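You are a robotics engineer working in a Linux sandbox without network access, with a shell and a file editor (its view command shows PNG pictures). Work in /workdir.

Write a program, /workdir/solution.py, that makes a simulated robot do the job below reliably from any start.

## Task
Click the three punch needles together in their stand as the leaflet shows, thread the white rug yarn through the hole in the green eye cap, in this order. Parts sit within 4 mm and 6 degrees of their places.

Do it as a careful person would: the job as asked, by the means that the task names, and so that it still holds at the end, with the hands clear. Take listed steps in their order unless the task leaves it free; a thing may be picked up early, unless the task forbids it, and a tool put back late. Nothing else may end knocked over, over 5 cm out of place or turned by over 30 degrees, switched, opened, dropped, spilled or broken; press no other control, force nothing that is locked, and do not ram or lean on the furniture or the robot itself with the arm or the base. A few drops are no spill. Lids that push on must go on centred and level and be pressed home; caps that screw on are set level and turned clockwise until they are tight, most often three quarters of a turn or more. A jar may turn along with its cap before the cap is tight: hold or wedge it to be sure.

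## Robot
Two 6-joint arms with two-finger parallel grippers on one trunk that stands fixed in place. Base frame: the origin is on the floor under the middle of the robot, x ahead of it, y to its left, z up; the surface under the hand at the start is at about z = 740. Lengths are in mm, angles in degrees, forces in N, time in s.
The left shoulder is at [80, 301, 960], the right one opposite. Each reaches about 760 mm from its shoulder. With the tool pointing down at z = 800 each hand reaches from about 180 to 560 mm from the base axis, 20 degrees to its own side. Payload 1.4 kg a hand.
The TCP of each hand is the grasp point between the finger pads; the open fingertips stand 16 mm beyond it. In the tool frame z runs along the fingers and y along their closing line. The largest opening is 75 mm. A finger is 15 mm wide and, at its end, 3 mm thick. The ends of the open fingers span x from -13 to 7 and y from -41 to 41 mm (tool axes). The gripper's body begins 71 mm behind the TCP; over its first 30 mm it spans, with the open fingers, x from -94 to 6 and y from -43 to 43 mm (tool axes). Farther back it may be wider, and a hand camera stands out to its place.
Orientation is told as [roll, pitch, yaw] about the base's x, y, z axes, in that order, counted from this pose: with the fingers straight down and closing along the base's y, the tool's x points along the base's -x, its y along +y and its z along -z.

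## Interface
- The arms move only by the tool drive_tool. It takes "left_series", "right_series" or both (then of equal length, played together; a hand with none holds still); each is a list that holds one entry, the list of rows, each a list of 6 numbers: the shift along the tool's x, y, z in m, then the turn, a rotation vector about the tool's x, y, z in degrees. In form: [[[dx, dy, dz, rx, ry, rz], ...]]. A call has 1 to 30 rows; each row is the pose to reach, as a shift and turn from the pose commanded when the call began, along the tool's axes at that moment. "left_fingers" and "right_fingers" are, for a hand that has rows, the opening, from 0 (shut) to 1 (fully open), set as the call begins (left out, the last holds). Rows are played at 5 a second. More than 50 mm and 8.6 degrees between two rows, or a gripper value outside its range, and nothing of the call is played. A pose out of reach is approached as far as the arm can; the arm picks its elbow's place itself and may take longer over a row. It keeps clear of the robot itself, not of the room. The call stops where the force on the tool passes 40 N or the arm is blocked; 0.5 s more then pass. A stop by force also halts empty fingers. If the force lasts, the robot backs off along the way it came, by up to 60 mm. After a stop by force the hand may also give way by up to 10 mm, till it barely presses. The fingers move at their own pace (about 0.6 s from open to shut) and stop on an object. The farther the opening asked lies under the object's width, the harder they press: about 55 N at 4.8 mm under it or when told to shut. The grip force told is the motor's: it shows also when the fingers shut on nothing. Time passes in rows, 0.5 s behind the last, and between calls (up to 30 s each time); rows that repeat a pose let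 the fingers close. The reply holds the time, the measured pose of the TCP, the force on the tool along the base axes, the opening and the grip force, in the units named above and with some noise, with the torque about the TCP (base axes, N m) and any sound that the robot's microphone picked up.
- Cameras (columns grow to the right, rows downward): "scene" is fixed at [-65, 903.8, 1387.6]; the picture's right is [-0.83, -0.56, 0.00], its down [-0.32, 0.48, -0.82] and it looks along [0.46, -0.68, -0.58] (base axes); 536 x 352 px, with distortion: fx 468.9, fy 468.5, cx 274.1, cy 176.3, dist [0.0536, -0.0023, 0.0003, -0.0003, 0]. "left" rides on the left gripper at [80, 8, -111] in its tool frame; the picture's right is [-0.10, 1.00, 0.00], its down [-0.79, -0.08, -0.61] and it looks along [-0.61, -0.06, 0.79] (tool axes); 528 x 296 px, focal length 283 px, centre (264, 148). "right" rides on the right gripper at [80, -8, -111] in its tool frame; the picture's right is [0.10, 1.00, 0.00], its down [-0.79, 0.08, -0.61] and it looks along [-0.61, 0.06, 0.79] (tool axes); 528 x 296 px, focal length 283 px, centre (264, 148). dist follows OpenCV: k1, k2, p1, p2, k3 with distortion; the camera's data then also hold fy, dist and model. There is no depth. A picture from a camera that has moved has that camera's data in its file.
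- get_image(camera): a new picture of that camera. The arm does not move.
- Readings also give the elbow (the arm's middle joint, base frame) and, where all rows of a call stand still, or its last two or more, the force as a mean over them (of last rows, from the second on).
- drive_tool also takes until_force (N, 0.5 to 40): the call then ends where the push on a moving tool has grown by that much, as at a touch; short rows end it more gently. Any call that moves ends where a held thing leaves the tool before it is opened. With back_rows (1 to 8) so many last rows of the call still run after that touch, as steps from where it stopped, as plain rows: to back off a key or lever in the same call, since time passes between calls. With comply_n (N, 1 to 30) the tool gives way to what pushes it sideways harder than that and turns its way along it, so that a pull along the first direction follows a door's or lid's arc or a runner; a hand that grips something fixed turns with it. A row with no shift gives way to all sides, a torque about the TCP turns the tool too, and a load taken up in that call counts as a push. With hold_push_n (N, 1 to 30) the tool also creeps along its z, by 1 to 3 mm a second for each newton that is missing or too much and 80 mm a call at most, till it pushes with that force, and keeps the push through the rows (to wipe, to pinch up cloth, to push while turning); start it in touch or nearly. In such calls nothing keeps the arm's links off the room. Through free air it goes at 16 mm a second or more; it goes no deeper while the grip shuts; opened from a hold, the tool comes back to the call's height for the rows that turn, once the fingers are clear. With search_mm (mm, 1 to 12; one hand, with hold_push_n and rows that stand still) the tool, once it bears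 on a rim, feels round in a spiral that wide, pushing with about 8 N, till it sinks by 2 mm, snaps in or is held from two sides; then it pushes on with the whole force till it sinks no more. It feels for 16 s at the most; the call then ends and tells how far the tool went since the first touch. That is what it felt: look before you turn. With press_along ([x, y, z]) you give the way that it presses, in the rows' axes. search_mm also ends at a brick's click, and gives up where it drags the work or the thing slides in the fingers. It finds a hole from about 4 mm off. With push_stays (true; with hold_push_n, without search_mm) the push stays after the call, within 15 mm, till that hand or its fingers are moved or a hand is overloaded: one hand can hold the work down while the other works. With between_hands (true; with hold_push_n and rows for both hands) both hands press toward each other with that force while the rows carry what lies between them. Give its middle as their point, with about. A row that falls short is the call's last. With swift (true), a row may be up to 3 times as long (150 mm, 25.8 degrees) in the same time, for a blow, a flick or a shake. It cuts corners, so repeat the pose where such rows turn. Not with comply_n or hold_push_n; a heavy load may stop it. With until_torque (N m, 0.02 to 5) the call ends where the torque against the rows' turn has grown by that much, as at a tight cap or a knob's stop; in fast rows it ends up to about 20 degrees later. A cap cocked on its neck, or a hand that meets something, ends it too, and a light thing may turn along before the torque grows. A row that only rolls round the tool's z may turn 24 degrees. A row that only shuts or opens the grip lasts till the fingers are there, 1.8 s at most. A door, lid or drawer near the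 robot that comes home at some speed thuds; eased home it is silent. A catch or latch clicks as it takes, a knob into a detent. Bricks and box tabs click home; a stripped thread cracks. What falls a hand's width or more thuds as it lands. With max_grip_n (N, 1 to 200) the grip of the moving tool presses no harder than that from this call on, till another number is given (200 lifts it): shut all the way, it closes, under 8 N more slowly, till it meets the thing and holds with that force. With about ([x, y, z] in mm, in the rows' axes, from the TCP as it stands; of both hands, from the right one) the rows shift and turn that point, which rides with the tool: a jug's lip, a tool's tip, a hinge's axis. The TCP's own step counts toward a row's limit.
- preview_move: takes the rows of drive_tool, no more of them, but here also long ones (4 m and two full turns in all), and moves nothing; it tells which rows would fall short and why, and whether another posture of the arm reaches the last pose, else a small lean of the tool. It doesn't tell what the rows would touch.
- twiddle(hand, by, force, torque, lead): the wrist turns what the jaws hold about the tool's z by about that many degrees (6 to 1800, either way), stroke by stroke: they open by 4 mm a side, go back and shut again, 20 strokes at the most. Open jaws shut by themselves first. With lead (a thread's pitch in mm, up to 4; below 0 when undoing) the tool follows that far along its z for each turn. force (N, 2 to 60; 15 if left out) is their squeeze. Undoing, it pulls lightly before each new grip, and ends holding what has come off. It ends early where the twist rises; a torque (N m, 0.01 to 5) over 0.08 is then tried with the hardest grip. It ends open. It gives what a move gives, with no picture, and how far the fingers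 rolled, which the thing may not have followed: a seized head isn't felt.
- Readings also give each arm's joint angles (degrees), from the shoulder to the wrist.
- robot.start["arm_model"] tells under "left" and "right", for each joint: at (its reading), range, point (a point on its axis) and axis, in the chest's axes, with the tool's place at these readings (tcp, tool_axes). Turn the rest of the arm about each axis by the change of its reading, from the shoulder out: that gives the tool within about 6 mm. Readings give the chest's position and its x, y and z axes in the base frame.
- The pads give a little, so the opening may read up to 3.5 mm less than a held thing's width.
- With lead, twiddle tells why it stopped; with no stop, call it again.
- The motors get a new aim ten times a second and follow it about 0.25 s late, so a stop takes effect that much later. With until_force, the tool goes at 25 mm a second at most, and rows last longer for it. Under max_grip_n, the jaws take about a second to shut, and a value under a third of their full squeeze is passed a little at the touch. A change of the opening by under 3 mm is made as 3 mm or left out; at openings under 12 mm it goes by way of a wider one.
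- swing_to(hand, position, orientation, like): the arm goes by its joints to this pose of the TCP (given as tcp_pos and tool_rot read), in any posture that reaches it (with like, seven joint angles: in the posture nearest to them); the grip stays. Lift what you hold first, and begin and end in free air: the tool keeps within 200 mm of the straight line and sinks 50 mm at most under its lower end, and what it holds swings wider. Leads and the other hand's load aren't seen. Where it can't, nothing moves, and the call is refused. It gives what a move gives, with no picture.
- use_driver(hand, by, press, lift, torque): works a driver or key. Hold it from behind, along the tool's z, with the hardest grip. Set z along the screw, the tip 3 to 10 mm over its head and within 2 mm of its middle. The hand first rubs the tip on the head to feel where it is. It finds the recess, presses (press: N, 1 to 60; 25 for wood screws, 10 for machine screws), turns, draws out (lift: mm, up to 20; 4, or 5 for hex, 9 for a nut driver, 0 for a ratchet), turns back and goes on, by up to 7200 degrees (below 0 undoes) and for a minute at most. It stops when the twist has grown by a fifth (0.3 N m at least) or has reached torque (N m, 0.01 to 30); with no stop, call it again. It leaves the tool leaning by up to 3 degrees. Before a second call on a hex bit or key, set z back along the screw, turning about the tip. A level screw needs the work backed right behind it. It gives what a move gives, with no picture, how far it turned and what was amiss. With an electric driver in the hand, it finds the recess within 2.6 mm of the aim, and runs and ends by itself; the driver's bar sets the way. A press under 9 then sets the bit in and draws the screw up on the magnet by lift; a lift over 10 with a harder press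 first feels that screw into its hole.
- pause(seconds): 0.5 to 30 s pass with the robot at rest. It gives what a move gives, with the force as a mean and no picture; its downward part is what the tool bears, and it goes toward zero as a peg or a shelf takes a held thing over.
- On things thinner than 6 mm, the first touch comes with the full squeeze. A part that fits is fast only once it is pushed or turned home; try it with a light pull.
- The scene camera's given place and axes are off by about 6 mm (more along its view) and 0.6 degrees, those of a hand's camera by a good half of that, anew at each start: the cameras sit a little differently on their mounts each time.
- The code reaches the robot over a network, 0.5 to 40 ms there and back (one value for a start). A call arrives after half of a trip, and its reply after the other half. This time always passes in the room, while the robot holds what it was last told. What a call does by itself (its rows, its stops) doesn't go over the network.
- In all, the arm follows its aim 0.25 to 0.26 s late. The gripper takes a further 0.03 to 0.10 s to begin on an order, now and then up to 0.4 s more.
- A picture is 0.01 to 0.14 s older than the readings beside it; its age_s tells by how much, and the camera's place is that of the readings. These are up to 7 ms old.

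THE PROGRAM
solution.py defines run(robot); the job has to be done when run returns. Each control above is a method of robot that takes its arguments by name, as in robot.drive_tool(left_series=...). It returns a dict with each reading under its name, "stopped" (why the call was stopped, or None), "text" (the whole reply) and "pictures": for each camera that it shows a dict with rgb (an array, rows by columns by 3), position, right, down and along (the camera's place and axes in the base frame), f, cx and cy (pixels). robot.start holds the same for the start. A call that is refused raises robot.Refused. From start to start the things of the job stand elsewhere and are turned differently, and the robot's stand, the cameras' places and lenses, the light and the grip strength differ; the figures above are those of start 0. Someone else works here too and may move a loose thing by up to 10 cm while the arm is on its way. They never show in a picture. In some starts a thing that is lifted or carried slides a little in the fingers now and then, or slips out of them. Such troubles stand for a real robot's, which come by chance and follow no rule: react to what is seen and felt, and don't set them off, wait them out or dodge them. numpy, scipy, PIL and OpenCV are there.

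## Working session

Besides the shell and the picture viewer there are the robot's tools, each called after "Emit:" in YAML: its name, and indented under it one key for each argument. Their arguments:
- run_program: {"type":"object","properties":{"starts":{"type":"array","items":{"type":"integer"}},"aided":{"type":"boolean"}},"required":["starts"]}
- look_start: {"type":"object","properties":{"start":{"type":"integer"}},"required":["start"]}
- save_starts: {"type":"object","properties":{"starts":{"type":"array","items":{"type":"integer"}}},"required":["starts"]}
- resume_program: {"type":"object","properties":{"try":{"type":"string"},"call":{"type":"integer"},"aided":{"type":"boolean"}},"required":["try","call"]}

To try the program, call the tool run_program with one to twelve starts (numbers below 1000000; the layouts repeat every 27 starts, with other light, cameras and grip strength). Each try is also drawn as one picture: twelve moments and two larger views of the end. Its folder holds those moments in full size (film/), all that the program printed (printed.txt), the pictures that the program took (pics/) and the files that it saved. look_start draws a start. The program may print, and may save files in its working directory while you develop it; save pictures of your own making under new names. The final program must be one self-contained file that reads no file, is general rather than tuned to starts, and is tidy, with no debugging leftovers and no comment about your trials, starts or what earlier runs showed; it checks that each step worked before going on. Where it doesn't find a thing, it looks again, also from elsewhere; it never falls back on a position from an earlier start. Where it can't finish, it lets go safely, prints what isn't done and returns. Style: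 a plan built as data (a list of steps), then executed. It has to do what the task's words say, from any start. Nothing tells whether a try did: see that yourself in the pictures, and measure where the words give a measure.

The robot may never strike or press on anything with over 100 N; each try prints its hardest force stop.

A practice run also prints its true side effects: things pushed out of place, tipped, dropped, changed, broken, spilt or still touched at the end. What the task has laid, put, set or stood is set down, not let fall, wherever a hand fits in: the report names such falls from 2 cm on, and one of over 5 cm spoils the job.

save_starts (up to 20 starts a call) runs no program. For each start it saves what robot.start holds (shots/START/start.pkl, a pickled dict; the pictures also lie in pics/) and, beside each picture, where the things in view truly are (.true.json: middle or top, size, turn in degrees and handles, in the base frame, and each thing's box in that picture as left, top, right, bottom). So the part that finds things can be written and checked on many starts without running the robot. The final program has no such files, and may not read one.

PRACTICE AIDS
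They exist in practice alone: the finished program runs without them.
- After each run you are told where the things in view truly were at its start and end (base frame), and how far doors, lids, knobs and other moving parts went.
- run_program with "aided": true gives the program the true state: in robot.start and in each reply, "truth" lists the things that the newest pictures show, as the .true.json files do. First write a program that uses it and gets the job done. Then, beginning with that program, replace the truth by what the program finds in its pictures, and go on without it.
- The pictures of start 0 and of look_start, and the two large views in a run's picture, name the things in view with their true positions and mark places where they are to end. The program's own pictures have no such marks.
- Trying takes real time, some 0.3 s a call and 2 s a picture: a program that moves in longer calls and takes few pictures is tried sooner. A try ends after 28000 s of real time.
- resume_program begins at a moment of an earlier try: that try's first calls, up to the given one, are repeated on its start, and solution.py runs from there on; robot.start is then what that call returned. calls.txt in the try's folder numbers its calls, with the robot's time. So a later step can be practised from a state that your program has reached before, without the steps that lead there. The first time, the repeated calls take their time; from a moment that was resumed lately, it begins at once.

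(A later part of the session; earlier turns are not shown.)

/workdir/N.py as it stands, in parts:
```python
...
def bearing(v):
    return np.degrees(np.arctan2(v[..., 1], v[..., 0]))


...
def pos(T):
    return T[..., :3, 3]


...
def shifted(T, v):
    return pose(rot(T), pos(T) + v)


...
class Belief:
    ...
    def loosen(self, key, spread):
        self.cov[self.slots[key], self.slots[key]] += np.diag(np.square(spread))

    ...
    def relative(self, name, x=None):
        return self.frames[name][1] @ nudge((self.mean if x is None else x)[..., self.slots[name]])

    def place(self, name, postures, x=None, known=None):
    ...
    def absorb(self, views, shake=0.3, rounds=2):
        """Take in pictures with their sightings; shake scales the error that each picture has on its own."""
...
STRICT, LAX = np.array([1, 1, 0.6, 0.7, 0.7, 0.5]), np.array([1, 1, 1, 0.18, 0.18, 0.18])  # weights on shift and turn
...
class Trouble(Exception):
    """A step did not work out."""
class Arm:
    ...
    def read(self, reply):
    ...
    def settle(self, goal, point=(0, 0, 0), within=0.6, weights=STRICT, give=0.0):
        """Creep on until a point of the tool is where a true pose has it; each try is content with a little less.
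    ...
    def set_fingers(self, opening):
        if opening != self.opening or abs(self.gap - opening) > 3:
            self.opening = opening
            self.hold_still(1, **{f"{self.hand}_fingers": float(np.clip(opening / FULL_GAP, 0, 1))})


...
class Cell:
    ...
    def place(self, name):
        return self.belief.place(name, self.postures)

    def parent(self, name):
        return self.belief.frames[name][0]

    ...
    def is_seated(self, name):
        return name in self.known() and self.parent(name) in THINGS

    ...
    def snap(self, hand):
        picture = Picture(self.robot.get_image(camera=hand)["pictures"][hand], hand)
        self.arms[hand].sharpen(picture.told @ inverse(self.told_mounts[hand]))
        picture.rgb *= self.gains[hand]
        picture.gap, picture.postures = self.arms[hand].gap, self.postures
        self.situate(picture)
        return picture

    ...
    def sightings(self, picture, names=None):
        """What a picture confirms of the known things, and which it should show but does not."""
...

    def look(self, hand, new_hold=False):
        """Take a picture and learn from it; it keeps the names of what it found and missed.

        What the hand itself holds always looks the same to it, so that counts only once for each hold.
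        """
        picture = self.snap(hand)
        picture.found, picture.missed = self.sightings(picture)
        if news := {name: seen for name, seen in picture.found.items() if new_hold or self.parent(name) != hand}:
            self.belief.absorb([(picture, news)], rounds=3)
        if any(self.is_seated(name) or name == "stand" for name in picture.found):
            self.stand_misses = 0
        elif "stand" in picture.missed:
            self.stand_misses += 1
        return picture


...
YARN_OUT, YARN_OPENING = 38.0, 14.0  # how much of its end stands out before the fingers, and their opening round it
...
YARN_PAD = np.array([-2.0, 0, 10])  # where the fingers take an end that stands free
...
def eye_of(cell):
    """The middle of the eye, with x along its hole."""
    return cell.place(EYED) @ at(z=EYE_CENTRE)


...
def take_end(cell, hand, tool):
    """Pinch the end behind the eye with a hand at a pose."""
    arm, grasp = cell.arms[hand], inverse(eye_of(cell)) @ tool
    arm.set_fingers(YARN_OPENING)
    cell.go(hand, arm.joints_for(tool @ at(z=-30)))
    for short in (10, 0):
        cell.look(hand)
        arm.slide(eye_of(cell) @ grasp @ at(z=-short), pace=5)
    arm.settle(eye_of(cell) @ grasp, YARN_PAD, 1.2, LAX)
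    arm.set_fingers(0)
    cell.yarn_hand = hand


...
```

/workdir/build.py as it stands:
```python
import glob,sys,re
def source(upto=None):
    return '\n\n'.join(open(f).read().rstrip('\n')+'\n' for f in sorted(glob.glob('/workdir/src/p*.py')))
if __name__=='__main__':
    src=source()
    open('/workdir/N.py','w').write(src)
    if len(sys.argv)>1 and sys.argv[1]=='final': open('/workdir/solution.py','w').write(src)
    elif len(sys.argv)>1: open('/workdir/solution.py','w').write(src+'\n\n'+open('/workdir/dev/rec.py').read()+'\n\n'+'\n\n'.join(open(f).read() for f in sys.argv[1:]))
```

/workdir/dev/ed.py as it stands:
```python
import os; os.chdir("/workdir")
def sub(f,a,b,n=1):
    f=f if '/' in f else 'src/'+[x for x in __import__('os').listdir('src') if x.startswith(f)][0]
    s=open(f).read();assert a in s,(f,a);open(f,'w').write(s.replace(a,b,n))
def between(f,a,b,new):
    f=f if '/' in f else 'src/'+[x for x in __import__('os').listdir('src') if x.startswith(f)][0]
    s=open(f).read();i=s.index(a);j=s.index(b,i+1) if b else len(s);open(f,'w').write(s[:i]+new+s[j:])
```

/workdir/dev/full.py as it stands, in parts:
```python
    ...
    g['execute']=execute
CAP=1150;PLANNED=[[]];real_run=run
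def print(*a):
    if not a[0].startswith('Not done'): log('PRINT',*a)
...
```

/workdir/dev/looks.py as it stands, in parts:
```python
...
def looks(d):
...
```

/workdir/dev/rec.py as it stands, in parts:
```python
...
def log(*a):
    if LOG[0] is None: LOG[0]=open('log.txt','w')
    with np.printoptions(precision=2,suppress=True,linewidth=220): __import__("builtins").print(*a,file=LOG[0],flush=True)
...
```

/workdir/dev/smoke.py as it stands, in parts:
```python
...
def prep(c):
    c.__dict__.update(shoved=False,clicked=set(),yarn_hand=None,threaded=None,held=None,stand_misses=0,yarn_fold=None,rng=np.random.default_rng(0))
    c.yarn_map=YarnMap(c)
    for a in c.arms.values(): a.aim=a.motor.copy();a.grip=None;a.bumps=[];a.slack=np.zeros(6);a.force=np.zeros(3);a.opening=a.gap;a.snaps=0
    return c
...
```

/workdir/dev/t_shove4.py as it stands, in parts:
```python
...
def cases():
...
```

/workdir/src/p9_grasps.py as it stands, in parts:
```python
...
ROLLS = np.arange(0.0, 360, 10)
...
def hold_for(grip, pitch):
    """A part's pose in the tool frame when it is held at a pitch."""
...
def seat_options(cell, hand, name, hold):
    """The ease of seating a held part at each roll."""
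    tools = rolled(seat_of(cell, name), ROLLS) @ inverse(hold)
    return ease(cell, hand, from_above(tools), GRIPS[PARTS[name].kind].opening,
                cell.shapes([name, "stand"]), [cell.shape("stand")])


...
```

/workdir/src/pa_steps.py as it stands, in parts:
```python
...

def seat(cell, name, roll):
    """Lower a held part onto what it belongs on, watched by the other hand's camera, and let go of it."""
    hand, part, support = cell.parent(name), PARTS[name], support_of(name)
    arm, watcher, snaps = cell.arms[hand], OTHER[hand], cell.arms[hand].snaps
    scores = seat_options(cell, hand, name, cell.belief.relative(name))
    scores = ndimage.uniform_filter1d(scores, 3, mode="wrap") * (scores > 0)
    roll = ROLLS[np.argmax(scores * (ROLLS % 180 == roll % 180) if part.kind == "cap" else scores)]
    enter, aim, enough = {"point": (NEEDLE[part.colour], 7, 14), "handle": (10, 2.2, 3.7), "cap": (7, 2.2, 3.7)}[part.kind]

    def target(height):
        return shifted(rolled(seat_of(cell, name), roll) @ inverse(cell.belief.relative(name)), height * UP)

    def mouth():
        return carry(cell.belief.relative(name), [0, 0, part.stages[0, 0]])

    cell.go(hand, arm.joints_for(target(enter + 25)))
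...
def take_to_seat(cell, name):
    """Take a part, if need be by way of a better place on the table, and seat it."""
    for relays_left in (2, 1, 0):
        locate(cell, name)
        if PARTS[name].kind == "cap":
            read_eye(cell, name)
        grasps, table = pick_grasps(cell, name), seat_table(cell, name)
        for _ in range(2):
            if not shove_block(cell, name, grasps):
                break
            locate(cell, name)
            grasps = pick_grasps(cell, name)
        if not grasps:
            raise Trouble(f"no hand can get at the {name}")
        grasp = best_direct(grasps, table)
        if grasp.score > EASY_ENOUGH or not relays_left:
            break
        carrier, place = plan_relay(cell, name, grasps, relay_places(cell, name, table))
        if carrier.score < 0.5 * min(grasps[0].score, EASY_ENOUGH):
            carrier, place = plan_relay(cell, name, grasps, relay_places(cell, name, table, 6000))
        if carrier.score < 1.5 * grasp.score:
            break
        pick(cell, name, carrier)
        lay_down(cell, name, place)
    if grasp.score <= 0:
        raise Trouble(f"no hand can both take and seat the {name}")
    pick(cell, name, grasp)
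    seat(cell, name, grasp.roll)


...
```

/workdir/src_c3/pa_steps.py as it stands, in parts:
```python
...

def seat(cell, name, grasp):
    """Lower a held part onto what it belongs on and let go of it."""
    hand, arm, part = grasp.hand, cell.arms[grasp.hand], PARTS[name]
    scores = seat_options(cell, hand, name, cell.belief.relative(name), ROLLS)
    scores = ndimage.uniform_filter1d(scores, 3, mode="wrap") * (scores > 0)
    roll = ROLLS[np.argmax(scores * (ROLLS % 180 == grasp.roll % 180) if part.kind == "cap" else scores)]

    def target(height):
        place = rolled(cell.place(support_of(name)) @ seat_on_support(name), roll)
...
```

```bash
cd /workdir && export OMP_NUM_THREADS=1 OPENBLAS_NUM_THREADS=1 && cat runs/03[58]_*/log.txt | grep -o "fingers . 0 -> [0-9.]*" | awk '{print $5}' | sort -n | uniq -c | head -20 | tr '\n' ' '; cat > /tmp/e.py <<'EOF'
import sys; sys.path.insert(0,'/workdir/dev')
from ed import *
between('p7','''    def look(self, hand, new_hold=False):''',None,'''    def on_stand(self, names):
        return [name for name in names if name == "stand" or self.is_seated(name)]

    def follow_stand(self, picture):
        """Allow for a small shift of the stand, if a picture then shows much more of it and of what it bears."""
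        firm = self.belief.cov.copy()
        self.belief.loosen("stand", (3.5, 3.5, 0, 0, 0, 2))
        found, missed = self.sightings(picture)
        if len(self.on_stand(found)) >= len(self.on_stand(picture.found)) + 2 > 2 * len(self.on_stand(missed)):
            picture.found, picture.missed = found, missed
        else:
            self.belief.cov = firm

    def look(self, hand, new_hold=False):
        """Take a picture and learn from it; it keeps the names of what it found and missed.

        What the hand itself holds always looks the same to it, so that counts only once for each hold.
        """
        picture = self.snap(hand)
        self.study(picture, new_hold)
        return picture

    def study(self, picture, new_hold):
        picture.found, picture.missed = self.sightings(picture)
        if len(self.on_stand(picture.missed)) >= max(2, len(self.on_stand(picture.found))):
            self.follow_stand(picture)
        if news := {name: seen for name, seen in picture.found.items() if new_hold or self.parent(name) != picture.camera}:
            self.belief.absorb([(picture, news)], rounds=3)
        if self.on_stand(picture.found):
            self.stand_misses = 0
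        elif "stand" in picture.missed:
            self.stand_misses += 1
''')
sub('pa','''def seat(cell, name, roll):''','''def seat(cell, name, grasp):''')
sub('pa','''    scores = seat_options(cell, hand, name, cell.belief.relative(name))
    scores = ndimage.uniform_filter1d(scores, 3, mode="wrap") * (scores > 0)
    roll = ROLLS[np.argmax(scores * (ROLLS % 180 == roll % 180) if part.kind == "cap" else scores)]
''','''    scores = sum(seat_options(cell, hand, name, hold) * weight
                 for hold, weight in ((cell.belief.relative(name), 1), (hold_for(grasp.grip, grasp.pitch), 0.1)))
    scores = ndimage.uniform_filter1d(scores, 3, mode="wrap") * (scores > 0)
    roll = ROLLS[np.argmax(scores * (ROLLS % 180 == grasp.roll % 180) if part.kind == "cap" else scores)]
''')
sub('pa','seat(cell, name, grasp.roll)','seat(cell, name, grasp)')
EOF
python3 /tmp/e.py; python3 build.py; cd dev; cat > t_follow.py <<'EOF'
from hlib import *
def one(d):
    out=[]
    for k,n,c,p,T in looks(d):
        if k<23: continue
        l=LOG.get(k,'')
        if l.count("'")<8: continue
        c.stand_misses=0;c.furniture.setdefault('point block',[]);S=c.place('stand');f0,m0=c.sightings(p);c.study(p,False)
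        g=T.get('green eye cap');S1=c.place('stand')
        out.append(f"{d} {k} {len(f0)}/{len(m0)} -> {len(p.found)}/{len(p.missed)} shift {(pos(S1)-pos(S)).round(1)} {bearing(S1[:3,0])-bearing(S[:3,0]):.1f}")
    return out
import re
for d in sys.argv[1:]:
    LOG={int(m.group(1)):m.group(2) for m in re.finditer(r'look (\d+) . found \d+ missed (\[.*?\])',open(f'/workdir/runs/{d}/log.txt').read())}
    LOG={k:v+"''''" for k,v in LOG.items()}
    print('\n'.join(one(d)))
EOF
(timeout 550 python3 t_follow.py 038_start47 038_start45 038_start29 > /tmp/a.txt 2>&1 &  timeout 550 python3 t_follow.py 038_start51 038_start43 > /tmp/b.txt 2>&1; wait); cat /tmp/a.txt /tmp/b.txt | awk '{split($3,a,"/");split($5,b,"/"); if (a[2]>=2 && a[2]>=a[1]) print}' | head -80
```

```text
    388 0.0       1 0.3       1 1.2       1 1.3       1 1.7       1 1.8       1 2.2       3 2.3       1 2.4       3 2.5       5 2.6       1 2.9       1 14.2      16 14.3      49 14.4       6 14.5      24 14.6       9 14.7       8 14.8       1 14.9 038_start47 26 2/2 -> 2/2 shift [0. 0. 0.] 0.0
038_start47 27 3/3 -> 3/3 shift [0. 0. 0.] 0.0
038_start47 228 2/4 -> 5/1 shift [-3.6  5.  -0. ] 3.1
038_start47 229 1/4 -> 4/1 shift [-3.2  3.8  0. ] 3.2
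038_start47 230 1/4 -> 5/0 shift [-3.7  4.9 -0. ] 3.6
038_start47 232 0/2 -> 2/0 shift [-4.3  5.8 -0. ] 3.1
038_start47 233 0/4 -> 3/0 shift [-4.8  4.6 -0. ] 3.3
038_start47 236 2/5 -> 7/0 shift [-3.5  4.9 -0. ] 3.2
038_start47 237 0/5 -> 5/0 shift [-4.1  3.9  0. ] 3.3
038_start47 238 3/3 -> 6/0 shift [-3.3  5.  -0. ] 3.9
038_start47 241 2/4 -> 6/0 shift [-1.5  3.6 -0. ] 3.0
038_start47 242 0/2 -> 2/0 shift [-3.3  5.7 -0. ] 2.8
038_start47 243 0/2 -> 3/0 shift [-4.3  5.5 -0. ] 2.5
038_start47 244 0/3 -> 3/0 shift [-3.7  5.9 -0. ] 2.2
038_start47 245 2/4 -> 5/1 shift [-2.9  5.2  0. ] 3.3
038_start47 246 1/4 -> 4/1 shift [-3.5  3.9  0. ] 2.9
038_start47 247 0/2 -> 0/2 shift [0. 0. 0.] 0.0
038_start47 248 2/4 -> 6/0 shift [-3.7  4.8  0. ] 3.0
038_start47 249 2/4 -> 6/0 shift [-3.4  4.6 -0. ] 3.2
038_start45 125 2/2 -> 2/2 shift [-0. -0. -0.] -0.0
038_start45 262 2/2 -> 2/2 shift [-0.  0. -0.] 0.0
038_start29 65 2/2 -> 2/2 shift [-0.  0. -0.] -0.0
038_start51 89 2/2 -> 2/2 shift [-0. -0.  0.] -0.0
038_start51 332 1/4 -> 5/0 shift [-5.1  2.1 -0. ] -2.9
038_start51 333 1/4 -> 6/0 shift [-4.9  2.5  0. ] -2.9
038_start51 334 0/5 -> 5/0 shift [-5.1  2.1  0. ] -3.0
038_start51 337 1/5 -> 1/5 shift [-0.  0.  0.] 0.0
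038_start51 340 0/5 -> 5/0 shift [-5.1  2.6 -0. ] -2.9
038_start51 341 0/3 -> 3/0 shift [-5.7  2.2 -0. ] -2.9
038_start51 342 0/5 -> 0/5 shift [0. 0. 0.] 0.0
038_start51 345 0/2 -> 3/0 shift [-4.1  2.5  0. ] -3.5
038_start51 346 0/2 -> 2/0 shift [-6.1  2.9  0. ] -2.5
038_start51 347 0/2 -> 2/0 shift [-5.8  2.4 -0. ] -2.4
038_start51 348 0/2 -> 2/0 shift [-6.1  2.3  0. ] -2.5
038_start51 349 2/5 -> 6/1 shift [-4.7  2.4 -0. ] -2.8
038_start51 350 2/5 -> 5/1 shift [-5.5  2.  -0. ] -2.8
038_start51 351 0/4 -> 0/4 shift [0. 0. 0.] 0.0
038_start51 352 1/3 -> 4/0 shift [-5.9  2.7  0. ] -2.7
038_start51 353 2/5 -> 6/1 shift [-4.7  3.1  0. ] -2.9
038_start43 138 1/2 -> 1/2 shift [-0.  0.  0.] 0.0
038_start43 140 1/2 -> 1/2 shift [-0.  0.  0.] -0.0
038_start43 142 1/2 -> 1/2 shift [-0. -0.  0.] -0.0
```

```bash
cd /workdir && export OMP_NUM_THREADS=1 OPENBLAS_NUM_THREADS=1 && cat > /tmp/e.py <<'EOF'
import sys; sys.path.insert(0,'/workdir/dev')
from ed import *
sub('pc','''    arm.settle(eye_of(cell) @ grasp, YARN_PAD, 1.2, LAX)
    arm.set_fingers(0)
    cell.yarn_hand = hand
''','''    for farther in (0, 3.5):
        arm.settle(shifted(eye_of(cell) @ grasp, farther * cell.threaded), YARN_PAD, 1.2, LAX)
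        arm.set_fingers(0)
        if arm.gap < 0.7:
            cell.yarn_hand = hand
            return
        arm.set_fingers(YARN_OPENING)
    raise Trouble("the fingers catch the eye along with the yarn")
''')
EOF
python3 /tmp/e.py; python3 build.py; ls -d runs/03[5-8]_*/ | tr '\n' ' '; sed -i 's/CAP=1150/CAP=1350/' dev/full.py; cd dev; sed -i 's/c.__dict__.update(shoved=False,/c.__dict__.update(block_home=pos(c.furniture["point block"][0].place),/' smoke.py; cat > smoke2.py <<'EOF'
from smoke import *
import t_shove4
for d,c,n in t_shove4.cases():
    prep(c);t=time.time()
    try: take_to_seat(c,n)
    except Trouble as e: print(e)
    print(d,pos(c.furniture['point block'][0].place)-c.block_home,c.is_seated(n),time.time()-t)
EOF
(timeout 500 python3 smoke.py 5 & timeout 500 python3 smoke2.py; wait)
```

```text
runs/035_start1/ runs/035_start10/ runs/035_start11/ runs/035_start14/ runs/035_start15/ runs/035_start16/ runs/035_start17/ runs/035_start20/ runs/035_start21/ runs/035_start23/ runs/035_start26/ runs/035_start8/ runs/037_start26/ runs/038_start28/ runs/038_start29/ runs/038_start35/ runs/038_start37/ runs/038_start40/ runs/038_start41/ runs/038_start43/ runs/038_start45/ runs/038_start46/ runs/038_start47/ runs/038_start51/ runs/038_start52/ 038_start41 [-36.     0.46   0.  ] True 21.565799951553345
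038_start28 [ -3.04 -35.87   0.  ] True 14.523582696914673
038_start37 [  2.29 -35.93   0.  ] True 8.306295156478882
038_start52 [-36.   0.   0.] True 6.786110162734985
Traceback (most recent call last):
  File "/workdir/dev/smoke.py", line 26, in <module>
    c=prep(done_cell(int(sys.argv[1])));t=time.time()
           ~~~~~~~~~^^^^^^^^^^^^^^^^^^
  File "/workdir/dev/t_pinches.py", line 3, in done_cell
    c=pickle.load(open(f'/workdir/v/cell_{s}.pkl','rb'))
                  ~~~~^^^^^^^^^^^^^^^^^^^^^^^^^^^^^^^^^
FileNotFoundError: [Errno 2] No such file or directory: '/workdir/v/cell_5.pkl'
```

```bash
cd /workdir && export OMP_NUM_THREADS=1 OPENBLAS_NUM_THREADS=1 && python3 build.py dev/trace.py dev/full.py && python3 -c "import ast;ast.parse(open('solution.py').read())" && rm -rf src_c12 && cp -r src src_c12 && df -h /workdir | tail -1 && du -sh runs
```

```text
/dev/vda        252G   17G   65G  21% /
13G	runs
```

Emit:
run_program:
  starts: [54,57,58,59,60,61,63,66,76,68,64,78]
  aided: true

```text
start 54: the program ran to its end; ended at 1355 s after 866 calls; force stops 0; side effects: none; picture: runs/039_start54/film.png
truly, at the start (base frame, mm): needle stand middle [514.0, 172.0, 763.0], turned 98.0 degrees; red needle point middle [482.0, 600.0, 748.0], turned 48.0 degrees; blue needle point middle [371.0, 197.0, 748.0], turned 162.0 degrees; green needle point middle [413.0, 464.0, 748.0], turned -56.0 degrees; red needle handle middle [436.0, 133.0, 753.0], turned -32.0 degrees; red eye cap middle [311.0, 30.0, 753.0], turned -177.0 degrees; blue needle handle middle [297.0, 190.0, 753.0], turned -122.0 degrees; blue eye cap middle [423.0, 223.0, 753.0], turned -4.0 degrees; green needle handle middle [354.0, 250.0, 753.0], turned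 129.0 degrees; green eye cap middle [253.0, 440.0, 753.0], turned 20.0 degrees; white rug yarn middle [523.0, -133.0, 743.0]; point block middle [481.0, 405.0, 760.0], turned -90.0 degrees; handle rest middle [431.0, -50.0, 750.0], turned -90.0 degrees; needle leaflet middle [709.0, 259.0, 873.0], turned -94.0 degrees; rug wool skein middle [610.0, -134.0, 775.0], turned -60.0 degrees
truly, at the end (base frame, mm): needle stand middle [514.0, 172.0, 763.0], turned 98.0 degrees; red needle point middle [516.0, 96.0, 784.0], turned -109.0 degrees; red needle handle middle [516.0, 96.0, 845.0], turned 135.0 degrees; blue needle handle middle [506.0, 170.0, 845.0], turned -143.0 degrees; blue eye cap middle [506.0, 170.0, 896.0], turned -84.0 degrees; green needle handle middle [496.0, 245.0, 845.0], turned 120.0 degrees; green eye cap middle [496.0, 245.0, 896.0], turned -81.0 degrees; white rug yarn middle [541.0, 129.0, 793.0]; point block middle [481.0, 405.0, 760.0], turned -90.0 degrees
END calls 866 cpu 196 fails 0 left 0 []

start 57: the program ran to its end; ended at 1291 s after 768 calls; force stops 0; side effects: none; picture: runs/039_start57/film.png
truly, at the start (base frame, mm): needle stand middle [359.0, 187.0, 763.0], turned -53.0 degrees; red needle point middle [449.0, 394.0, 748.0], turned 77.0 degrees; blue needle point middle [399.0, 370.0, 748.0], turned 42.0 degrees; green needle point middle [611.0, 508.0, 748.0], turned -13.0 degrees; red needle handle middle [465.0, 24.0, 753.0], turned 9.0 degrees; red eye cap middle [529.0, 190.0, 753.0], turned 33.0 degrees; blue needle handle middle [444.0, -206.0, 753.0], turned -64.0 degrees; blue eye cap middle [366.0, 513.0, 753.0], turned 180.0 degrees; green needle handle middle [527.0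, 61.0, 753.0], turned 72.0 degrees; green eye cap middle [504.0, 530.0, 753.0], turned 125.0 degrees; white rug yarn middle [628.0, -162.0, 760.0]; handle rest middle [408.0, -58.0, 750.0], turned -99.0 degrees; point block middle [531.0, 405.0, 760.0], turned -90.0 degrees
truly, at the end (base frame, mm): needle stand middle [359.0, 187.0, 763.0], turned -53.0 degrees; red needle point middle [320.0, 252.0, 784.0], turned -113.0 degrees; red needle handle middle [320.0, 252.0, 845.0], turned 155.0 degrees; red eye cap middle [320.0, 252.0, 896.0], turned -51.0 degrees; blue needle handle middle [365.0, 192.0, 845.0], turned -76.0 degrees; blue eye cap middle [365.0, 192.0, 896.0], turned 128.0 degrees; green needle handle middle [410.0, 132.0, 845.0], turned 171.0 degrees; green eye cap middle [410.0, 132.0, 896.0], turned 125.0 degrees; white rug yarn middle [561.0, 39.0, 797.0]; point block middle [531.0, 405.0, 760.0], turned -90.0 degrees
END calls 768 cpu 165 fails 0 left 0 []

start 58: the program ran to its end; ended at 1392 s after 861 calls; force stops 0; side effects: none; picture: runs/039_start58/film.png
truly, at the start (base frame, mm): needle stand middle [347.0, 202.0, 763.0], turned 12.0 degrees; red needle point middle [581.0, 202.0, 748.0], turned -16.0 degrees; blue needle point middle [453.0, 92.0, 748.0], turned 28.0 degrees; green needle point middle [317.0, 534.0, 748.0], turned -170.0 degrees; red needle handle middle [574.0, -9.0, 753.0], turned -113.0 degrees; red eye cap middle [425.0, 343.0, 753.0], turned -14.0 degrees; blue needle handle middle [391.0, -45.0, 753.0], turned 152.0 degrees; blue eye cap middle [334.0, 316.0, 753.0], turned 102.0 degrees; green needle handle middle [446.0, -203.0, 753.0], turned -103.0 degrees; green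 eye cap middle [559.0, 50.0, 753.0], turned 154.0 degrees; white rug yarn middle [608.0, -145.0, 742.0]; handle rest middle [481.0, -50.0, 750.0], turned -90.0 degrees; point block middle [531.0, 405.0, 760.0], turned -90.0 degrees; rug wool skein middle [702.0, -175.0, 775.0], turned -90.0 degrees
truly, at the end (base frame, mm): needle stand middle [347.0, 202.0, 763.0], turned 12.0 degrees; red needle handle middle [272.0, 195.0, 845.0], turned 77.0 degrees; red eye cap middle [272.0, 195.0, 896.0], turned 11.0 degrees; blue needle handle middle [346.0, 210.0, 845.0], turned 122.0 degrees; blue eye cap middle [346.0, 210.0, 896.0], turned 10.0 degrees; green needle handle middle [419.0, 225.0, 845.0], turned -67.0 degrees; green eye cap middle [419.0, 225.0, 896.0], turned -167.0 degrees; white rug yarn middle [523.0, 96.0, 784.0]; point block middle [531.0, 405.0, 760.0], turned -90.0 degrees
END calls 861 cpu 182 fails 0 left 0 []

start 59: the program ran to its end; ended at 1505 s after 909 calls; force stops 0; side effects: none; picture: runs/039_start59/film.png
truly, at the start (base frame, mm): needle stand middle [446.0, 230.0, 763.0], turned -90.0 degrees; red needle point middle [316.0, 458.0, 748.0], turned 81.0 degrees; blue needle point middle [554.0, 544.0, 748.0], turned -117.0 degrees; green needle point middle [253.0, 390.0, 748.0], turned -142.0 degrees; red needle handle middle [566.0, 115.0, 753.0], turned -64.0 degrees; red eye cap middle [586.0, 299.0, 753.0], turned 80.0 degrees; blue needle handle middle [324.0, 165.0, 753.0], turned 115.0 degrees; blue eye cap middle [539.0, 276.0, 753.0], turned -38.0 degrees; green needle handle middle [531.0, 188.0, 753.0], turned 126.0 degrees; green eye cap middle [344.0, 20.0, 753.0], turned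 -54.0 degrees; white rug yarn middle [427.0, -126.0, 745.0]; rug wool skein middle [335.0, -161.0, 773.0], turned 4.0 degrees; handle rest middle [431.0, 0.0, 750.0], turned -90.0 degrees; point block middle [481.0, 455.0, 760.0], turned -90.0 degrees
truly, at the end (base frame, mm): needle stand middle [446.0, 230.0, 763.0], turned -90.0 degrees; red needle point middle [454.0, 305.0, 784.0], turned -14.0 degrees; red needle handle middle [454.0, 305.0, 845.0], turned 55.0 degrees; red eye cap middle [454.0, 305.0, 896.0], turned 90.0 degrees; blue needle handle middle [454.0, 230.0, 845.0], turned -112.0 degrees; blue eye cap middle [454.0, 230.0, 896.0], turned -90.0 degrees; green needle handle middle [454.0, 155.0, 845.0], turned -166.0 degrees; green eye cap middle [454.0, 155.0, 896.0], turned -93.0 degrees; white rug yarn middle [419.0, 30.0, 786.0]; point block middle [481.0, 455.0, 760.0], turned -90.0 degrees; rug wool skein middle [335.0, -161.0, 773.0], turned 4.0 degrees
END calls 909 cpu 194 fails 2 left 0 []

start 60: the program ran to its end; ended at 1433 s after 869 calls; force stops 0; side effects: none; picture: runs/039_start60/film.png
truly, at the start (base frame, mm): needle stand middle [446.0, 130.0, 763.0], turned -90.0 degrees; red needle point middle [630.0, 407.0, 748.0], turned -60.0 degrees; blue needle point middle [323.0, 397.0, 748.0], turned -146.0 degrees; green needle point middle [387.0, 350.0, 748.0], turned 7.0 degrees; red needle handle middle [324.0, -2.0, 753.0], turned 156.0 degrees; red eye cap middle [336.0, 328.0, 753.0], turned -69.0 degrees; blue needle handle middle [533.0, -15.0, 753.0], turned -88.0 degrees; blue eye cap middle [542.0, 196.0, 753.0], turned 34.0 degrees; green needle handle middle [551.0,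 122.0, 753.0], turned -97.0 degrees; green eye cap middle [303.0, 130.0, 753.0], turned -55.0 degrees; white rug yarn middle [499.0, -168.0, 742.0]; handle rest middle [431.0, -100.0, 750.0], turned -90.0 degrees; point block middle [481.0, 355.0, 760.0], turned -90.0 degrees; rug wool skein middle [590.0, -206.0, 775.0], turned -95.0 degrees
truly, at the end (base frame, mm): needle stand middle [446.0, 130.0, 763.0], turned -90.0 degrees; red needle point middle [454.0, 204.0, 784.0], turned 15.0 degrees; red needle handle middle [454.0, 204.0, 845.0], turned 124.0 degrees; red eye cap middle [454.0, 204.0, 896.0], turned -89.0 degrees; blue needle handle middle [454.0, 130.0, 845.0], turned 150.0 degrees; blue eye cap middle [454.0, 130.0, 896.0], turned 91.0 degrees; green needle handle middle [454.0, 54.0, 845.0], turned -128.0 degrees; green eye cap middle [454.0, 54.0, 896.0], turned 91.0 degrees; white rug yarn middle [492.0, -31.0, 783.0]; point block middle [481.0, 355.0, 760.0], turned -90.0 degrees
END calls 869 cpu 193 fails 0 left 0 []

start 61: the program ran to its end; ended at 1439 s after 846 calls; force stops 0; side effects: none; picture: runs/039_start61/film.png
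truly, at the start (base frame, mm): needle stand middle [491.0, 80.0, 763.0], turned -92.0 degrees; red needle point middle [390.0, 322.0, 748.0], turned -175.0 degrees; blue needle point middle [364.0, 70.0, 748.0], turned 77.0 degrees; green needle point middle [517.0, 316.0, 775.0], turned 168.0 degrees; red needle handle middle [585.0, 125.0, 753.0], turned 40.0 degrees; red eye cap middle [595.0, 395.0, 753.0], turned 56.0 degrees; blue needle handle middle [403.0, 149.0, 753.0], turned -8.0 degrees; blue eye cap middle [563.0, 275.0, 753.0], turned -54.0 degrees; green needle handle middle [601.0, 1.0, 753.0], turned 0.0 degrees; green eye cap middle [699.0, 345.0, 753.0], turned -122.0 degrees; white rug yarn middle [592.0, -223.0, 742.0]; point block middle [490.0, 338.0, 760.0], turned -90.0 degrees; handle rest middle [481.0, -150.0, 750.0], turned -90.0 degrees
truly, at the end (base frame, mm): needle stand middle [491.0, 80.0, 763.0], turned -92.0 degrees; red needle point middle [502.0, 154.0, 784.0], turned -120.0 degrees; blue needle point middle [500.0, 80.0, 782.0], turned -15.0 degrees; green needle point middle [497.0, 4.0, 781.0], turned 105.0 degrees; red needle handle middle [502.0, 154.0, 845.0], turned 94.0 degrees; red eye cap middle [502.0, 154.0, 896.0], turned 89.0 degrees; blue needle handle middle [500.0, 80.0, 845.0], turned -105.0 degrees; blue eye cap middle [500.0, 80.0, 896.0], turned -90.0 degrees; green needle handle middle [497.0, 4.0, 845.0], turned -142.0 degrees; green eye cap middle [497.0, 4.0, 896.0], turned -94.0 degrees; white rug yarn middle [554.0, -82.0, 782.0]; point block middle [490.0, 337.0, 760.0], turned -90.0 degrees
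END calls 846 cpu 178 fails 0 left 0 []

start 63: the program ran to its end; ended at 1447 s after 849 calls; force stops 0; side effects: none; picture: runs/039_start63/film.png
truly, at the start (base frame, mm): needle stand middle [437.0, 170.0, 763.0], turned -89.0 degrees; red needle point middle [314.0, 345.0, 748.0], turned -171.0 degrees; blue needle point middle [378.0, 435.0, 748.0], turned -161.0 degrees; red needle handle middle [526.0, 151.0, 753.0], turned 177.0 degrees; red eye cap middle [554.0, 535.0, 753.0], turned 20.0 degrees; blue needle handle middle [369.0, -8.0, 759.0], turned -157.0 degrees; blue eye cap middle [594.0, 297.0, 753.0], turned 96.0 degrees; green needle handle middle [358.0, 50.0, 753.0], turned -107.0 degrees; green eye cap middle [246.0, 173.0, 753.0], turned 175.0 degrees; white rug yarn middle [523.0, -139.0, 742.0]; handle rest middle [427.0, -60.0, 750.0], turned -89.0 degrees; point block middle [481.0, 405.0, 760.0], turned -90.0 degrees; rug wool skein middle [617.0, -184.0, 775.0], turned -65.0 degrees
truly, at the end (base frame, mm): needle stand middle [437.0, 170.0, 763.0], turned -89.0 degrees; red needle handle middle [444.0, 245.0, 845.0], turned 86.0 degrees; blue needle handle middle [445.0, 170.0, 845.0], turned 102.0 degrees; blue eye cap middle [445.0, 170.0, 896.0], turned 92.0 degrees; green needle handle middle [447.0, 95.0, 845.0], turned 163.0 degrees; green eye cap middle [447.0, 95.0, 896.0], turned -88.0 degrees; white rug yarn middle [490.0, 35.0, 788.0]; point block middle [481.0, 405.0, 760.0], turned -90.0 degrees
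END calls 849 cpu 177 fails 2 left 0 []

start 66: the program ran to its end; ended at 1433 s after 864 calls; force stops 0; side effects: none; picture: runs/039_start66/film.png
truly, at the start (base frame, mm): needle stand middle [456.0, 236.0, 763.0], turned -87.0 degrees; red needle point middle [328.0, 576.0, 752.0], turned -3.0 degrees; blue needle point middle [346.0, 595.0, 748.0], turned 87.0 degrees; green needle point middle [574.0, 233.0, 748.0], turned 15.0 degrees; red needle handle middle [537.0, 96.0, 753.0], turned -177.0 degrees; red eye cap middle [342.0, 381.0, 753.0], turned 115.0 degrees; blue needle handle middle [391.0, 71.0, 753.0], turned 42.0 degrees; blue eye cap middle [254.0, 166.0, 753.0], turned -17.0 degrees; green needle handle middle [377.0, 145.0, 753.0], turned 54.0 degrees; green eye cap middle [585.0, 168.0, 753.0], turned 75.0 degrees; white rug yarn middle [545.0, -72.0, 742.0]; handle rest middle [452.0, 5.0, 750.0], turned -87.0 degrees; point block middle [481.0, 455.0, 760.0], turned -90.0 degrees; needle leaflet middle [723.0, 310.0, 873.0], turned -87.0 degrees
truly, at the end (base frame, mm): needle stand middle [456.0, 236.0, 763.0], turned -87.0 degrees; red needle point middle [461.0, 310.0, 784.0], turned 74.0 degrees; red needle handle middle [461.0, 310.0, 845.0], turned 126.0 degrees; red eye cap middle [461.0, 310.0, 896.0], turned 94.0 degrees; blue needle handle middle [465.0, 236.0, 845.0], turned -108.0 degrees; blue eye cap middle [465.0, 236.0, 896.0], turned 93.0 degrees; green needle handle middle [468.0, 161.0, 845.0], turned -112.0 degrees; green eye cap middle [468.0, 161.0, 896.0], turned 92.0 degrees; white rug yarn middle [531.0, 81.0, 782.0]; point block middle [481.0, 455.0, 760.0], turned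 -90.0 degrees
END calls 864 cpu 175 fails 1 left 0 []

start 76: the program ran to its end; ended at 3085 s after 1608 calls; force stops 0; side effects: none; picture: runs/039_start76/film.png
truly, at the start (base frame, mm): needle stand middle [469.0, 236.0, 763.0], turned -90.0 degrees; red needle point middle [293.0, 511.0, 748.0], turned 108.0 degrees; blue needle point middle [572.0, 268.0, 748.0], turned 138.0 degrees; green needle point middle [424.0, 506.0, 748.0], turned 16.0 degrees; red needle handle middle [370.0, 111.0, 753.0], turned 79.0 degrees; red eye cap middle [491.0, 596.0, 753.0], turned 179.0 degrees; blue needle handle middle [322.0, 263.0, 753.0], turned 171.0 degrees; blue eye cap middle [584.0, 307.0, 753.0], turned 81.0 degrees; green needle handle middle [552.0, 92.0, 753.0], turned -142.0 degrees; green eye cap middle [327.0, 450.0, 753.0], turned -33.0 degrees; white rug yarn middle [551.0, -116.0, 742.0]; handle rest middle [431.0, 0.0, 750.0], turned -90.0 degrees; point block middle [481.0, 455.0, 760.0], turned -90.0 degrees; rug wool skein middle [646.0, -143.0, 775.0], turned -88.0 degrees
truly, at the end (base frame, mm): needle stand middle [469.0, 236.0, 763.0], turned -90.0 degrees; red needle point middle [477.0, 311.0, 784.0], turned -170.0 degrees; blue needle point middle [477.0, 237.0, 782.0], turned 76.0 degrees; red needle handle middle [477.0, 311.0, 845.0], turned 129.0 degrees; red eye cap middle [477.0, 311.0, 896.0], turned 93.0 degrees; blue needle handle middle [477.0, 237.0, 845.0], turned 149.0 degrees; blue eye cap middle [477.0, 237.0, 896.0], turned 89.0 degrees; green needle handle middle [477.0, 162.0, 845.0], turned -157.0 degrees; green eye cap middle [477.0, 162.0, 896.0], turned -88.0 degrees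; point block middle [481.0, 455.0, 760.0], turned -90.0 degrees
   ~~^^^^^^^^^^^
  File "solution.py", line 3378, in execute
    step.action(cell, *step.arguments)
    ~~~~~~~~~~~^^^^^^^^^^^^^^^^^^^^^^^
  File "solution.py", line 3545, in call
    if cell.robot.n>CAP: raise RuntimeError('cap')
                         ^^^^^^^^^^^^^^^^^^^^^^^^^
RuntimeError: cap

END calls 1608 cpu 423 fails 6 left 8 ['take the end of the yarn']

start 68: the program ran to its end; ended at 674 s after 292 calls; force stops 0; side effects: none; picture: runs/039_start68/film.png
truly, at the start (base frame, mm): needle stand middle [517.0, 128.0, 763.0], turned 1.0 degrees; red needle point middle [686.0, 212.0, 748.0], turned -144.0 degrees; blue needle point middle [450.0, 301.0, 748.0], turned 145.0 degrees; green needle point middle [721.0, 421.0, 748.0], turned 136.0 degrees; red needle handle middle [397.0, 50.0, 753.0], turned 65.0 degrees; red eye cap middle [605.0, 26.0, 753.0], turned -16.0 degrees; blue needle handle middle [424.0, -255.0, 753.0], turned 21.0 degrees; blue eye cap middle [424.0, 234.0, 753.0], turned -21.0 degrees; green needle handle middle [412.0, -198.0, 753.0], turned -145.0 degrees; green eye cap middle [504.0, 549.0, 753.0], turned 44.0 degrees; white rug yarn middle [667.0, -137.0, 756.0]; handle rest middle [495.0, -133.0, 750.0], turned -98.0 degrees; point block middle [581.0, 355.0, 760.0], turned -90.0 degrees
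truly, at the end (base frame, mm): needle stand middle [517.0, 128.0, 763.0], turned 1.0 degrees; red needle point middle [745.0, 204.0, 748.0], turned 106.0 degrees; blue needle point middle [517.0, 135.0, 782.0], turned 137.0 degrees; green needle point middle [592.0, 137.0, 781.0], turned 85.0 degrees; red needle handle middle [397.0, 50.0, 753.0], turned 65.0 degrees; red eye cap middle [605.0, 26.0, 753.0], turned -16.0 degrees; blue needle handle middle [424.0, -255.0, 753.0], turned 21.0 degrees; blue eye cap middle [424.0, 234.0, 753.0], turned -21.0 degrees; green needle handle middle [412.0, -198.0, 753.0], turned -145.0 degrees; green eye cap middle [504.0, 549.0, 753.0], turned 44.0 degrees; white rug yarn middle [667.0, -137.0, 756.0]
END calls 292 cpu 107 fails 6 left 29 ['put the red point in its place']

start 64: the program ran to its end; ended at 1731 s after 978 calls; force stops 0; side effects: none; picture: runs/039_start64/film.png
truly, at the start (base frame, mm): needle stand middle [422.0, 63.0, 763.0], turned 162.0 degrees; red needle point middle [629.0, 37.0, 748.0], turned -20.0 degrees; blue needle point middle [546.0, 327.0, 748.0], turned 105.0 degrees; green needle point middle [499.0, 294.0, 748.0], turned 149.0 degrees; red needle handle middle [619.0, -101.0, 753.0], turned -128.0 degrees; red eye cap middle [682.0, 302.0, 753.0], turned 70.0 degrees; blue needle handle middle [467.0, -214.0, 753.0], turned -112.0 degrees; blue eye cap middle [397.0, 392.0, 753.0], turned 172.0 degrees; green needle handle middle [443.0, -306.0, 753.0], turned 144.0 degrees; green eye cap middle [568.0, -74.0, 753.0], turned 128.0 degrees; white rug yarn middle [590.0, -313.0, 746.0]; handle rest middle [531.0, -200.0, 750.0], turned -90.0 degrees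; rug wool skein middle [620.0, -369.0, 776.0], turned -167.0 degrees; point block middle [553.0, 240.0, 760.0], turned -86.0 degrees
truly, at the end (base frame, mm): needle stand middle [423.0, 63.0, 763.0], turned 162.0 degrees; blue needle point middle [420.0, 56.0, 782.0], turned 49.0 degrees; green needle point middle [348.0, 79.0, 781.0], turned 140.0 degrees; red needle handle middle [492.0, 33.0, 845.0], turned -68.0 degrees; red eye cap middle [492.0, 33.0, 896.0], turned -19.0 degrees; blue needle handle middle [420.0, 56.0, 845.0], turned -83.0 degrees; blue eye cap middle [420.0, 56.0, 896.0], turned 163.0 degrees; green needle handle middle [348.0, 78.0, 845.0], turned -166.0 degrees; green eye cap middle [348.0, 78.0, 896.0], turned 160.0 degrees; white rug yarn middle [489.0, -97.0, 796.0]
END calls 978 cpu 216 fails 1 left 0 []

start 78: the program ran to its end; ended at 1780 s after 843 calls; force stops 0; side effects: none; picture: runs/039_start78/film.png
truly, at the start (base frame, mm): needle stand middle [437.0, 133.0, 763.0], turned -87.0 degrees; red needle point middle [368.0, 210.0, 748.0], turned -20.0 degrees; blue needle point middle [429.0, 367.0, 776.0], turned 11.0 degrees; green needle point middle [568.0, 253.0, 748.0], turned 151.0 degrees; red needle handle middle [590.0, 115.0, 753.0], turned -170.0 degrees; red eye cap middle [622.0, 343.0, 753.0], turned 58.0 degrees; blue needle handle middle [390.0, -251.0, 753.0], turned -86.0 degrees; blue eye cap middle [313.0, 398.0, 753.0], turned 31.0 degrees; green needle handle middle [324.0, -10.0, 753.0], turned -84.0 degrees; green eye cap middle [604.0, 177.0, 753.0], turned -73.0 degrees; white rug yarn middle [528.0, -188.0, 742.0]; handle rest middle [431.0, -100.0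, 750.0], turned -90.0 degrees; point block middle [429.0, 366.0, 760.0], turned -100.0 degrees; rug wool skein middle [613.0, -219.0, 775.0], turned -113.0 degrees; needle leaflet middle [760.0, 145.0, 873.0], turned -91.0 degrees
truly, at the end (base frame, mm): needle stand middle [437.0, 133.0, 763.0], turned -87.0 degrees; red needle point middle [440.0, 208.0, 784.0], turned -64.0 degrees; blue needle point middle [413.0, 125.0, 794.0], turned 7.0 degrees; green needle point middle [450.0, 59.0, 781.0], turned 71.0 degrees; red needle handle middle [590.0, 115.0, 753.0], turned -170.0 degrees; red eye cap middle [622.0, 343.0, 753.0], turned 58.0 degrees; blue eye cap middle [313.0, 398.0, 753.0], turned 31.0 degrees; green needle handle middle [324.0, -10.0, 753.0], turned -84.0 degrees; green eye cap middle [604.0, 177.0, 753.0], turned -73.0 degrees; white rug yarn middle [528.0, -188.0, 742.0]; point block middle [429.0, 366.0, 760.0], turned -100.0 degrees
END calls 843 cpu 108 fails 6 left 29 ['put the blue point in its place']
```

```bash
cd /workdir; for s in 54 57 58 59 60 61 63 66 76 68 64 78; do echo == $s; grep "PRINT" runs/039_start$s/log.txt | cut -c7-140; grep " through [0-9]" runs/039_start$s/log.txt | tail -1 | cut -c1-160; done; python3 - <<'EOF'
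import cv2,glob,numpy as np
ims=[]
for s in (54,57,58,59,60,61,63,66,64):
    f=sorted(glob.glob(f'/workdir/runs/039_start{s}/y*_through.jpg'))[-1];im=cv2.imread(f)[:, :810];im=cv2.resize(im,(630,210));cv2.putText(im,str(s),(3,18),0,.6,(0,0,255),2);ims.append(im)
cv2.imwrite('/workdir/v/m.png',np.vstack([np.hstack(ims[i:i+3]) for i in (0,3,6)]))
EOF
```

```text
== 54
     through 246 [(70, [39.0, -3.0, -55.0]), (70, [-40.0, -31.0, -49.0])] capyaw -81 tip [-24.  41. -84.]
== 57
     through 209 [(70, [-19.0, -4.0, -61.0]), (70, [32.0, 10.0, -56.0])] capyaw 125 tip [-19.  15. -39.]
== 58
     through 241 [(70, [-22.0, -7.0, -55.0]), (70, [26.0, -32.0, -51.0])] capyaw -167 tip [-27. -15. -37.]
== 59
Could not look the table over: the stand is not to be found
Could not put the red point in its place: the red point is not where it should be
     through 259 [(70, [-22.0, -9.0, -57.0]), (70, [26.0, 2.0, -61.0])] capyaw -93 tip [-192. -322. -119.]
== 60
     through 252 [(68, [-21.0, -11.0, -55.0]), (70, [26.0, 7.0, -63.0])] capyaw 91 tip [-18.  18. -45.]
== 61
     through 228 [(60, [-26.0, 4.0, -47.0]), (70, [23.0, 4.0, -62.0])] capyaw -94 tip [  0.  19. -78.]
== 63
Could not put the green point in its place: the green point is not where it should be
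Could not put the green point in its place: the green point does not sit in the fingers as it did
     through 233 [(70, [-11.0, -15.0, -59.0]), (70, [27.0, 16.0, -58.0])] capyaw -88 tip [ -39.   99. -105.]
== 66
Could not put the green point in its place: the green point is not where it should be
     through 247 [(70, [-20.0, 7.0, -61.0]), (70, [25.0, 4.0, -58.0])] capyaw 92 tip [  22. -177. -155.]
== 76
Could not look the table over: the stand is not to be found
Could not draw the yarn through the green eye: the yarn is not in the eye
Could not take the end of the yarn: the yarn is not to be found
Could not take the end of the yarn: the yarn is not to be found
Could not take the end of the yarn: the yarn is not to be found
Could not take the end of the yarn: the yarn is not to be found
     through 259 None capyaw -88 tip [ -74.   19. -132.]
== 68
Could not put the red point in its place: no hand can get at the red point
Could not put the red point in its place: no hand can get at the red point
Could not put the red point in its place: no hand can get at the red point
Could not put the red point in its place: no hand can get at the red point
Could not put the red point in its place: no hand can get at the red point
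Could not put the red point in its place: no hand can get at the red point
== 64
Could not take the end of the yarn: something is in the way of the right hand
     through 260 [(70, [29.0, -7.0, -60.0]), (60, [-37.0, 22.0, -39.0])] capyaw 160 tip [-34.  20. -78.]
== 78
Could not put the blue point in its place: the blue point does not sit in the fingers as it did
While clearing the left hand: there is no place to lay the blue point
While clearing the left hand: there is no place to lay the blue point
While clearing the left hand: there is no place to lay the blue point
Could not put the blue point in its place: the blue point is not to be found
Could not put the blue point in its place: the blue point is not to be found
Could not put the blue point in its place: the blue point is not to be found
Could not put the blue point in its place: the blue point is not to be found
Could not put the blue point in its place: the blue point is not to be found
```

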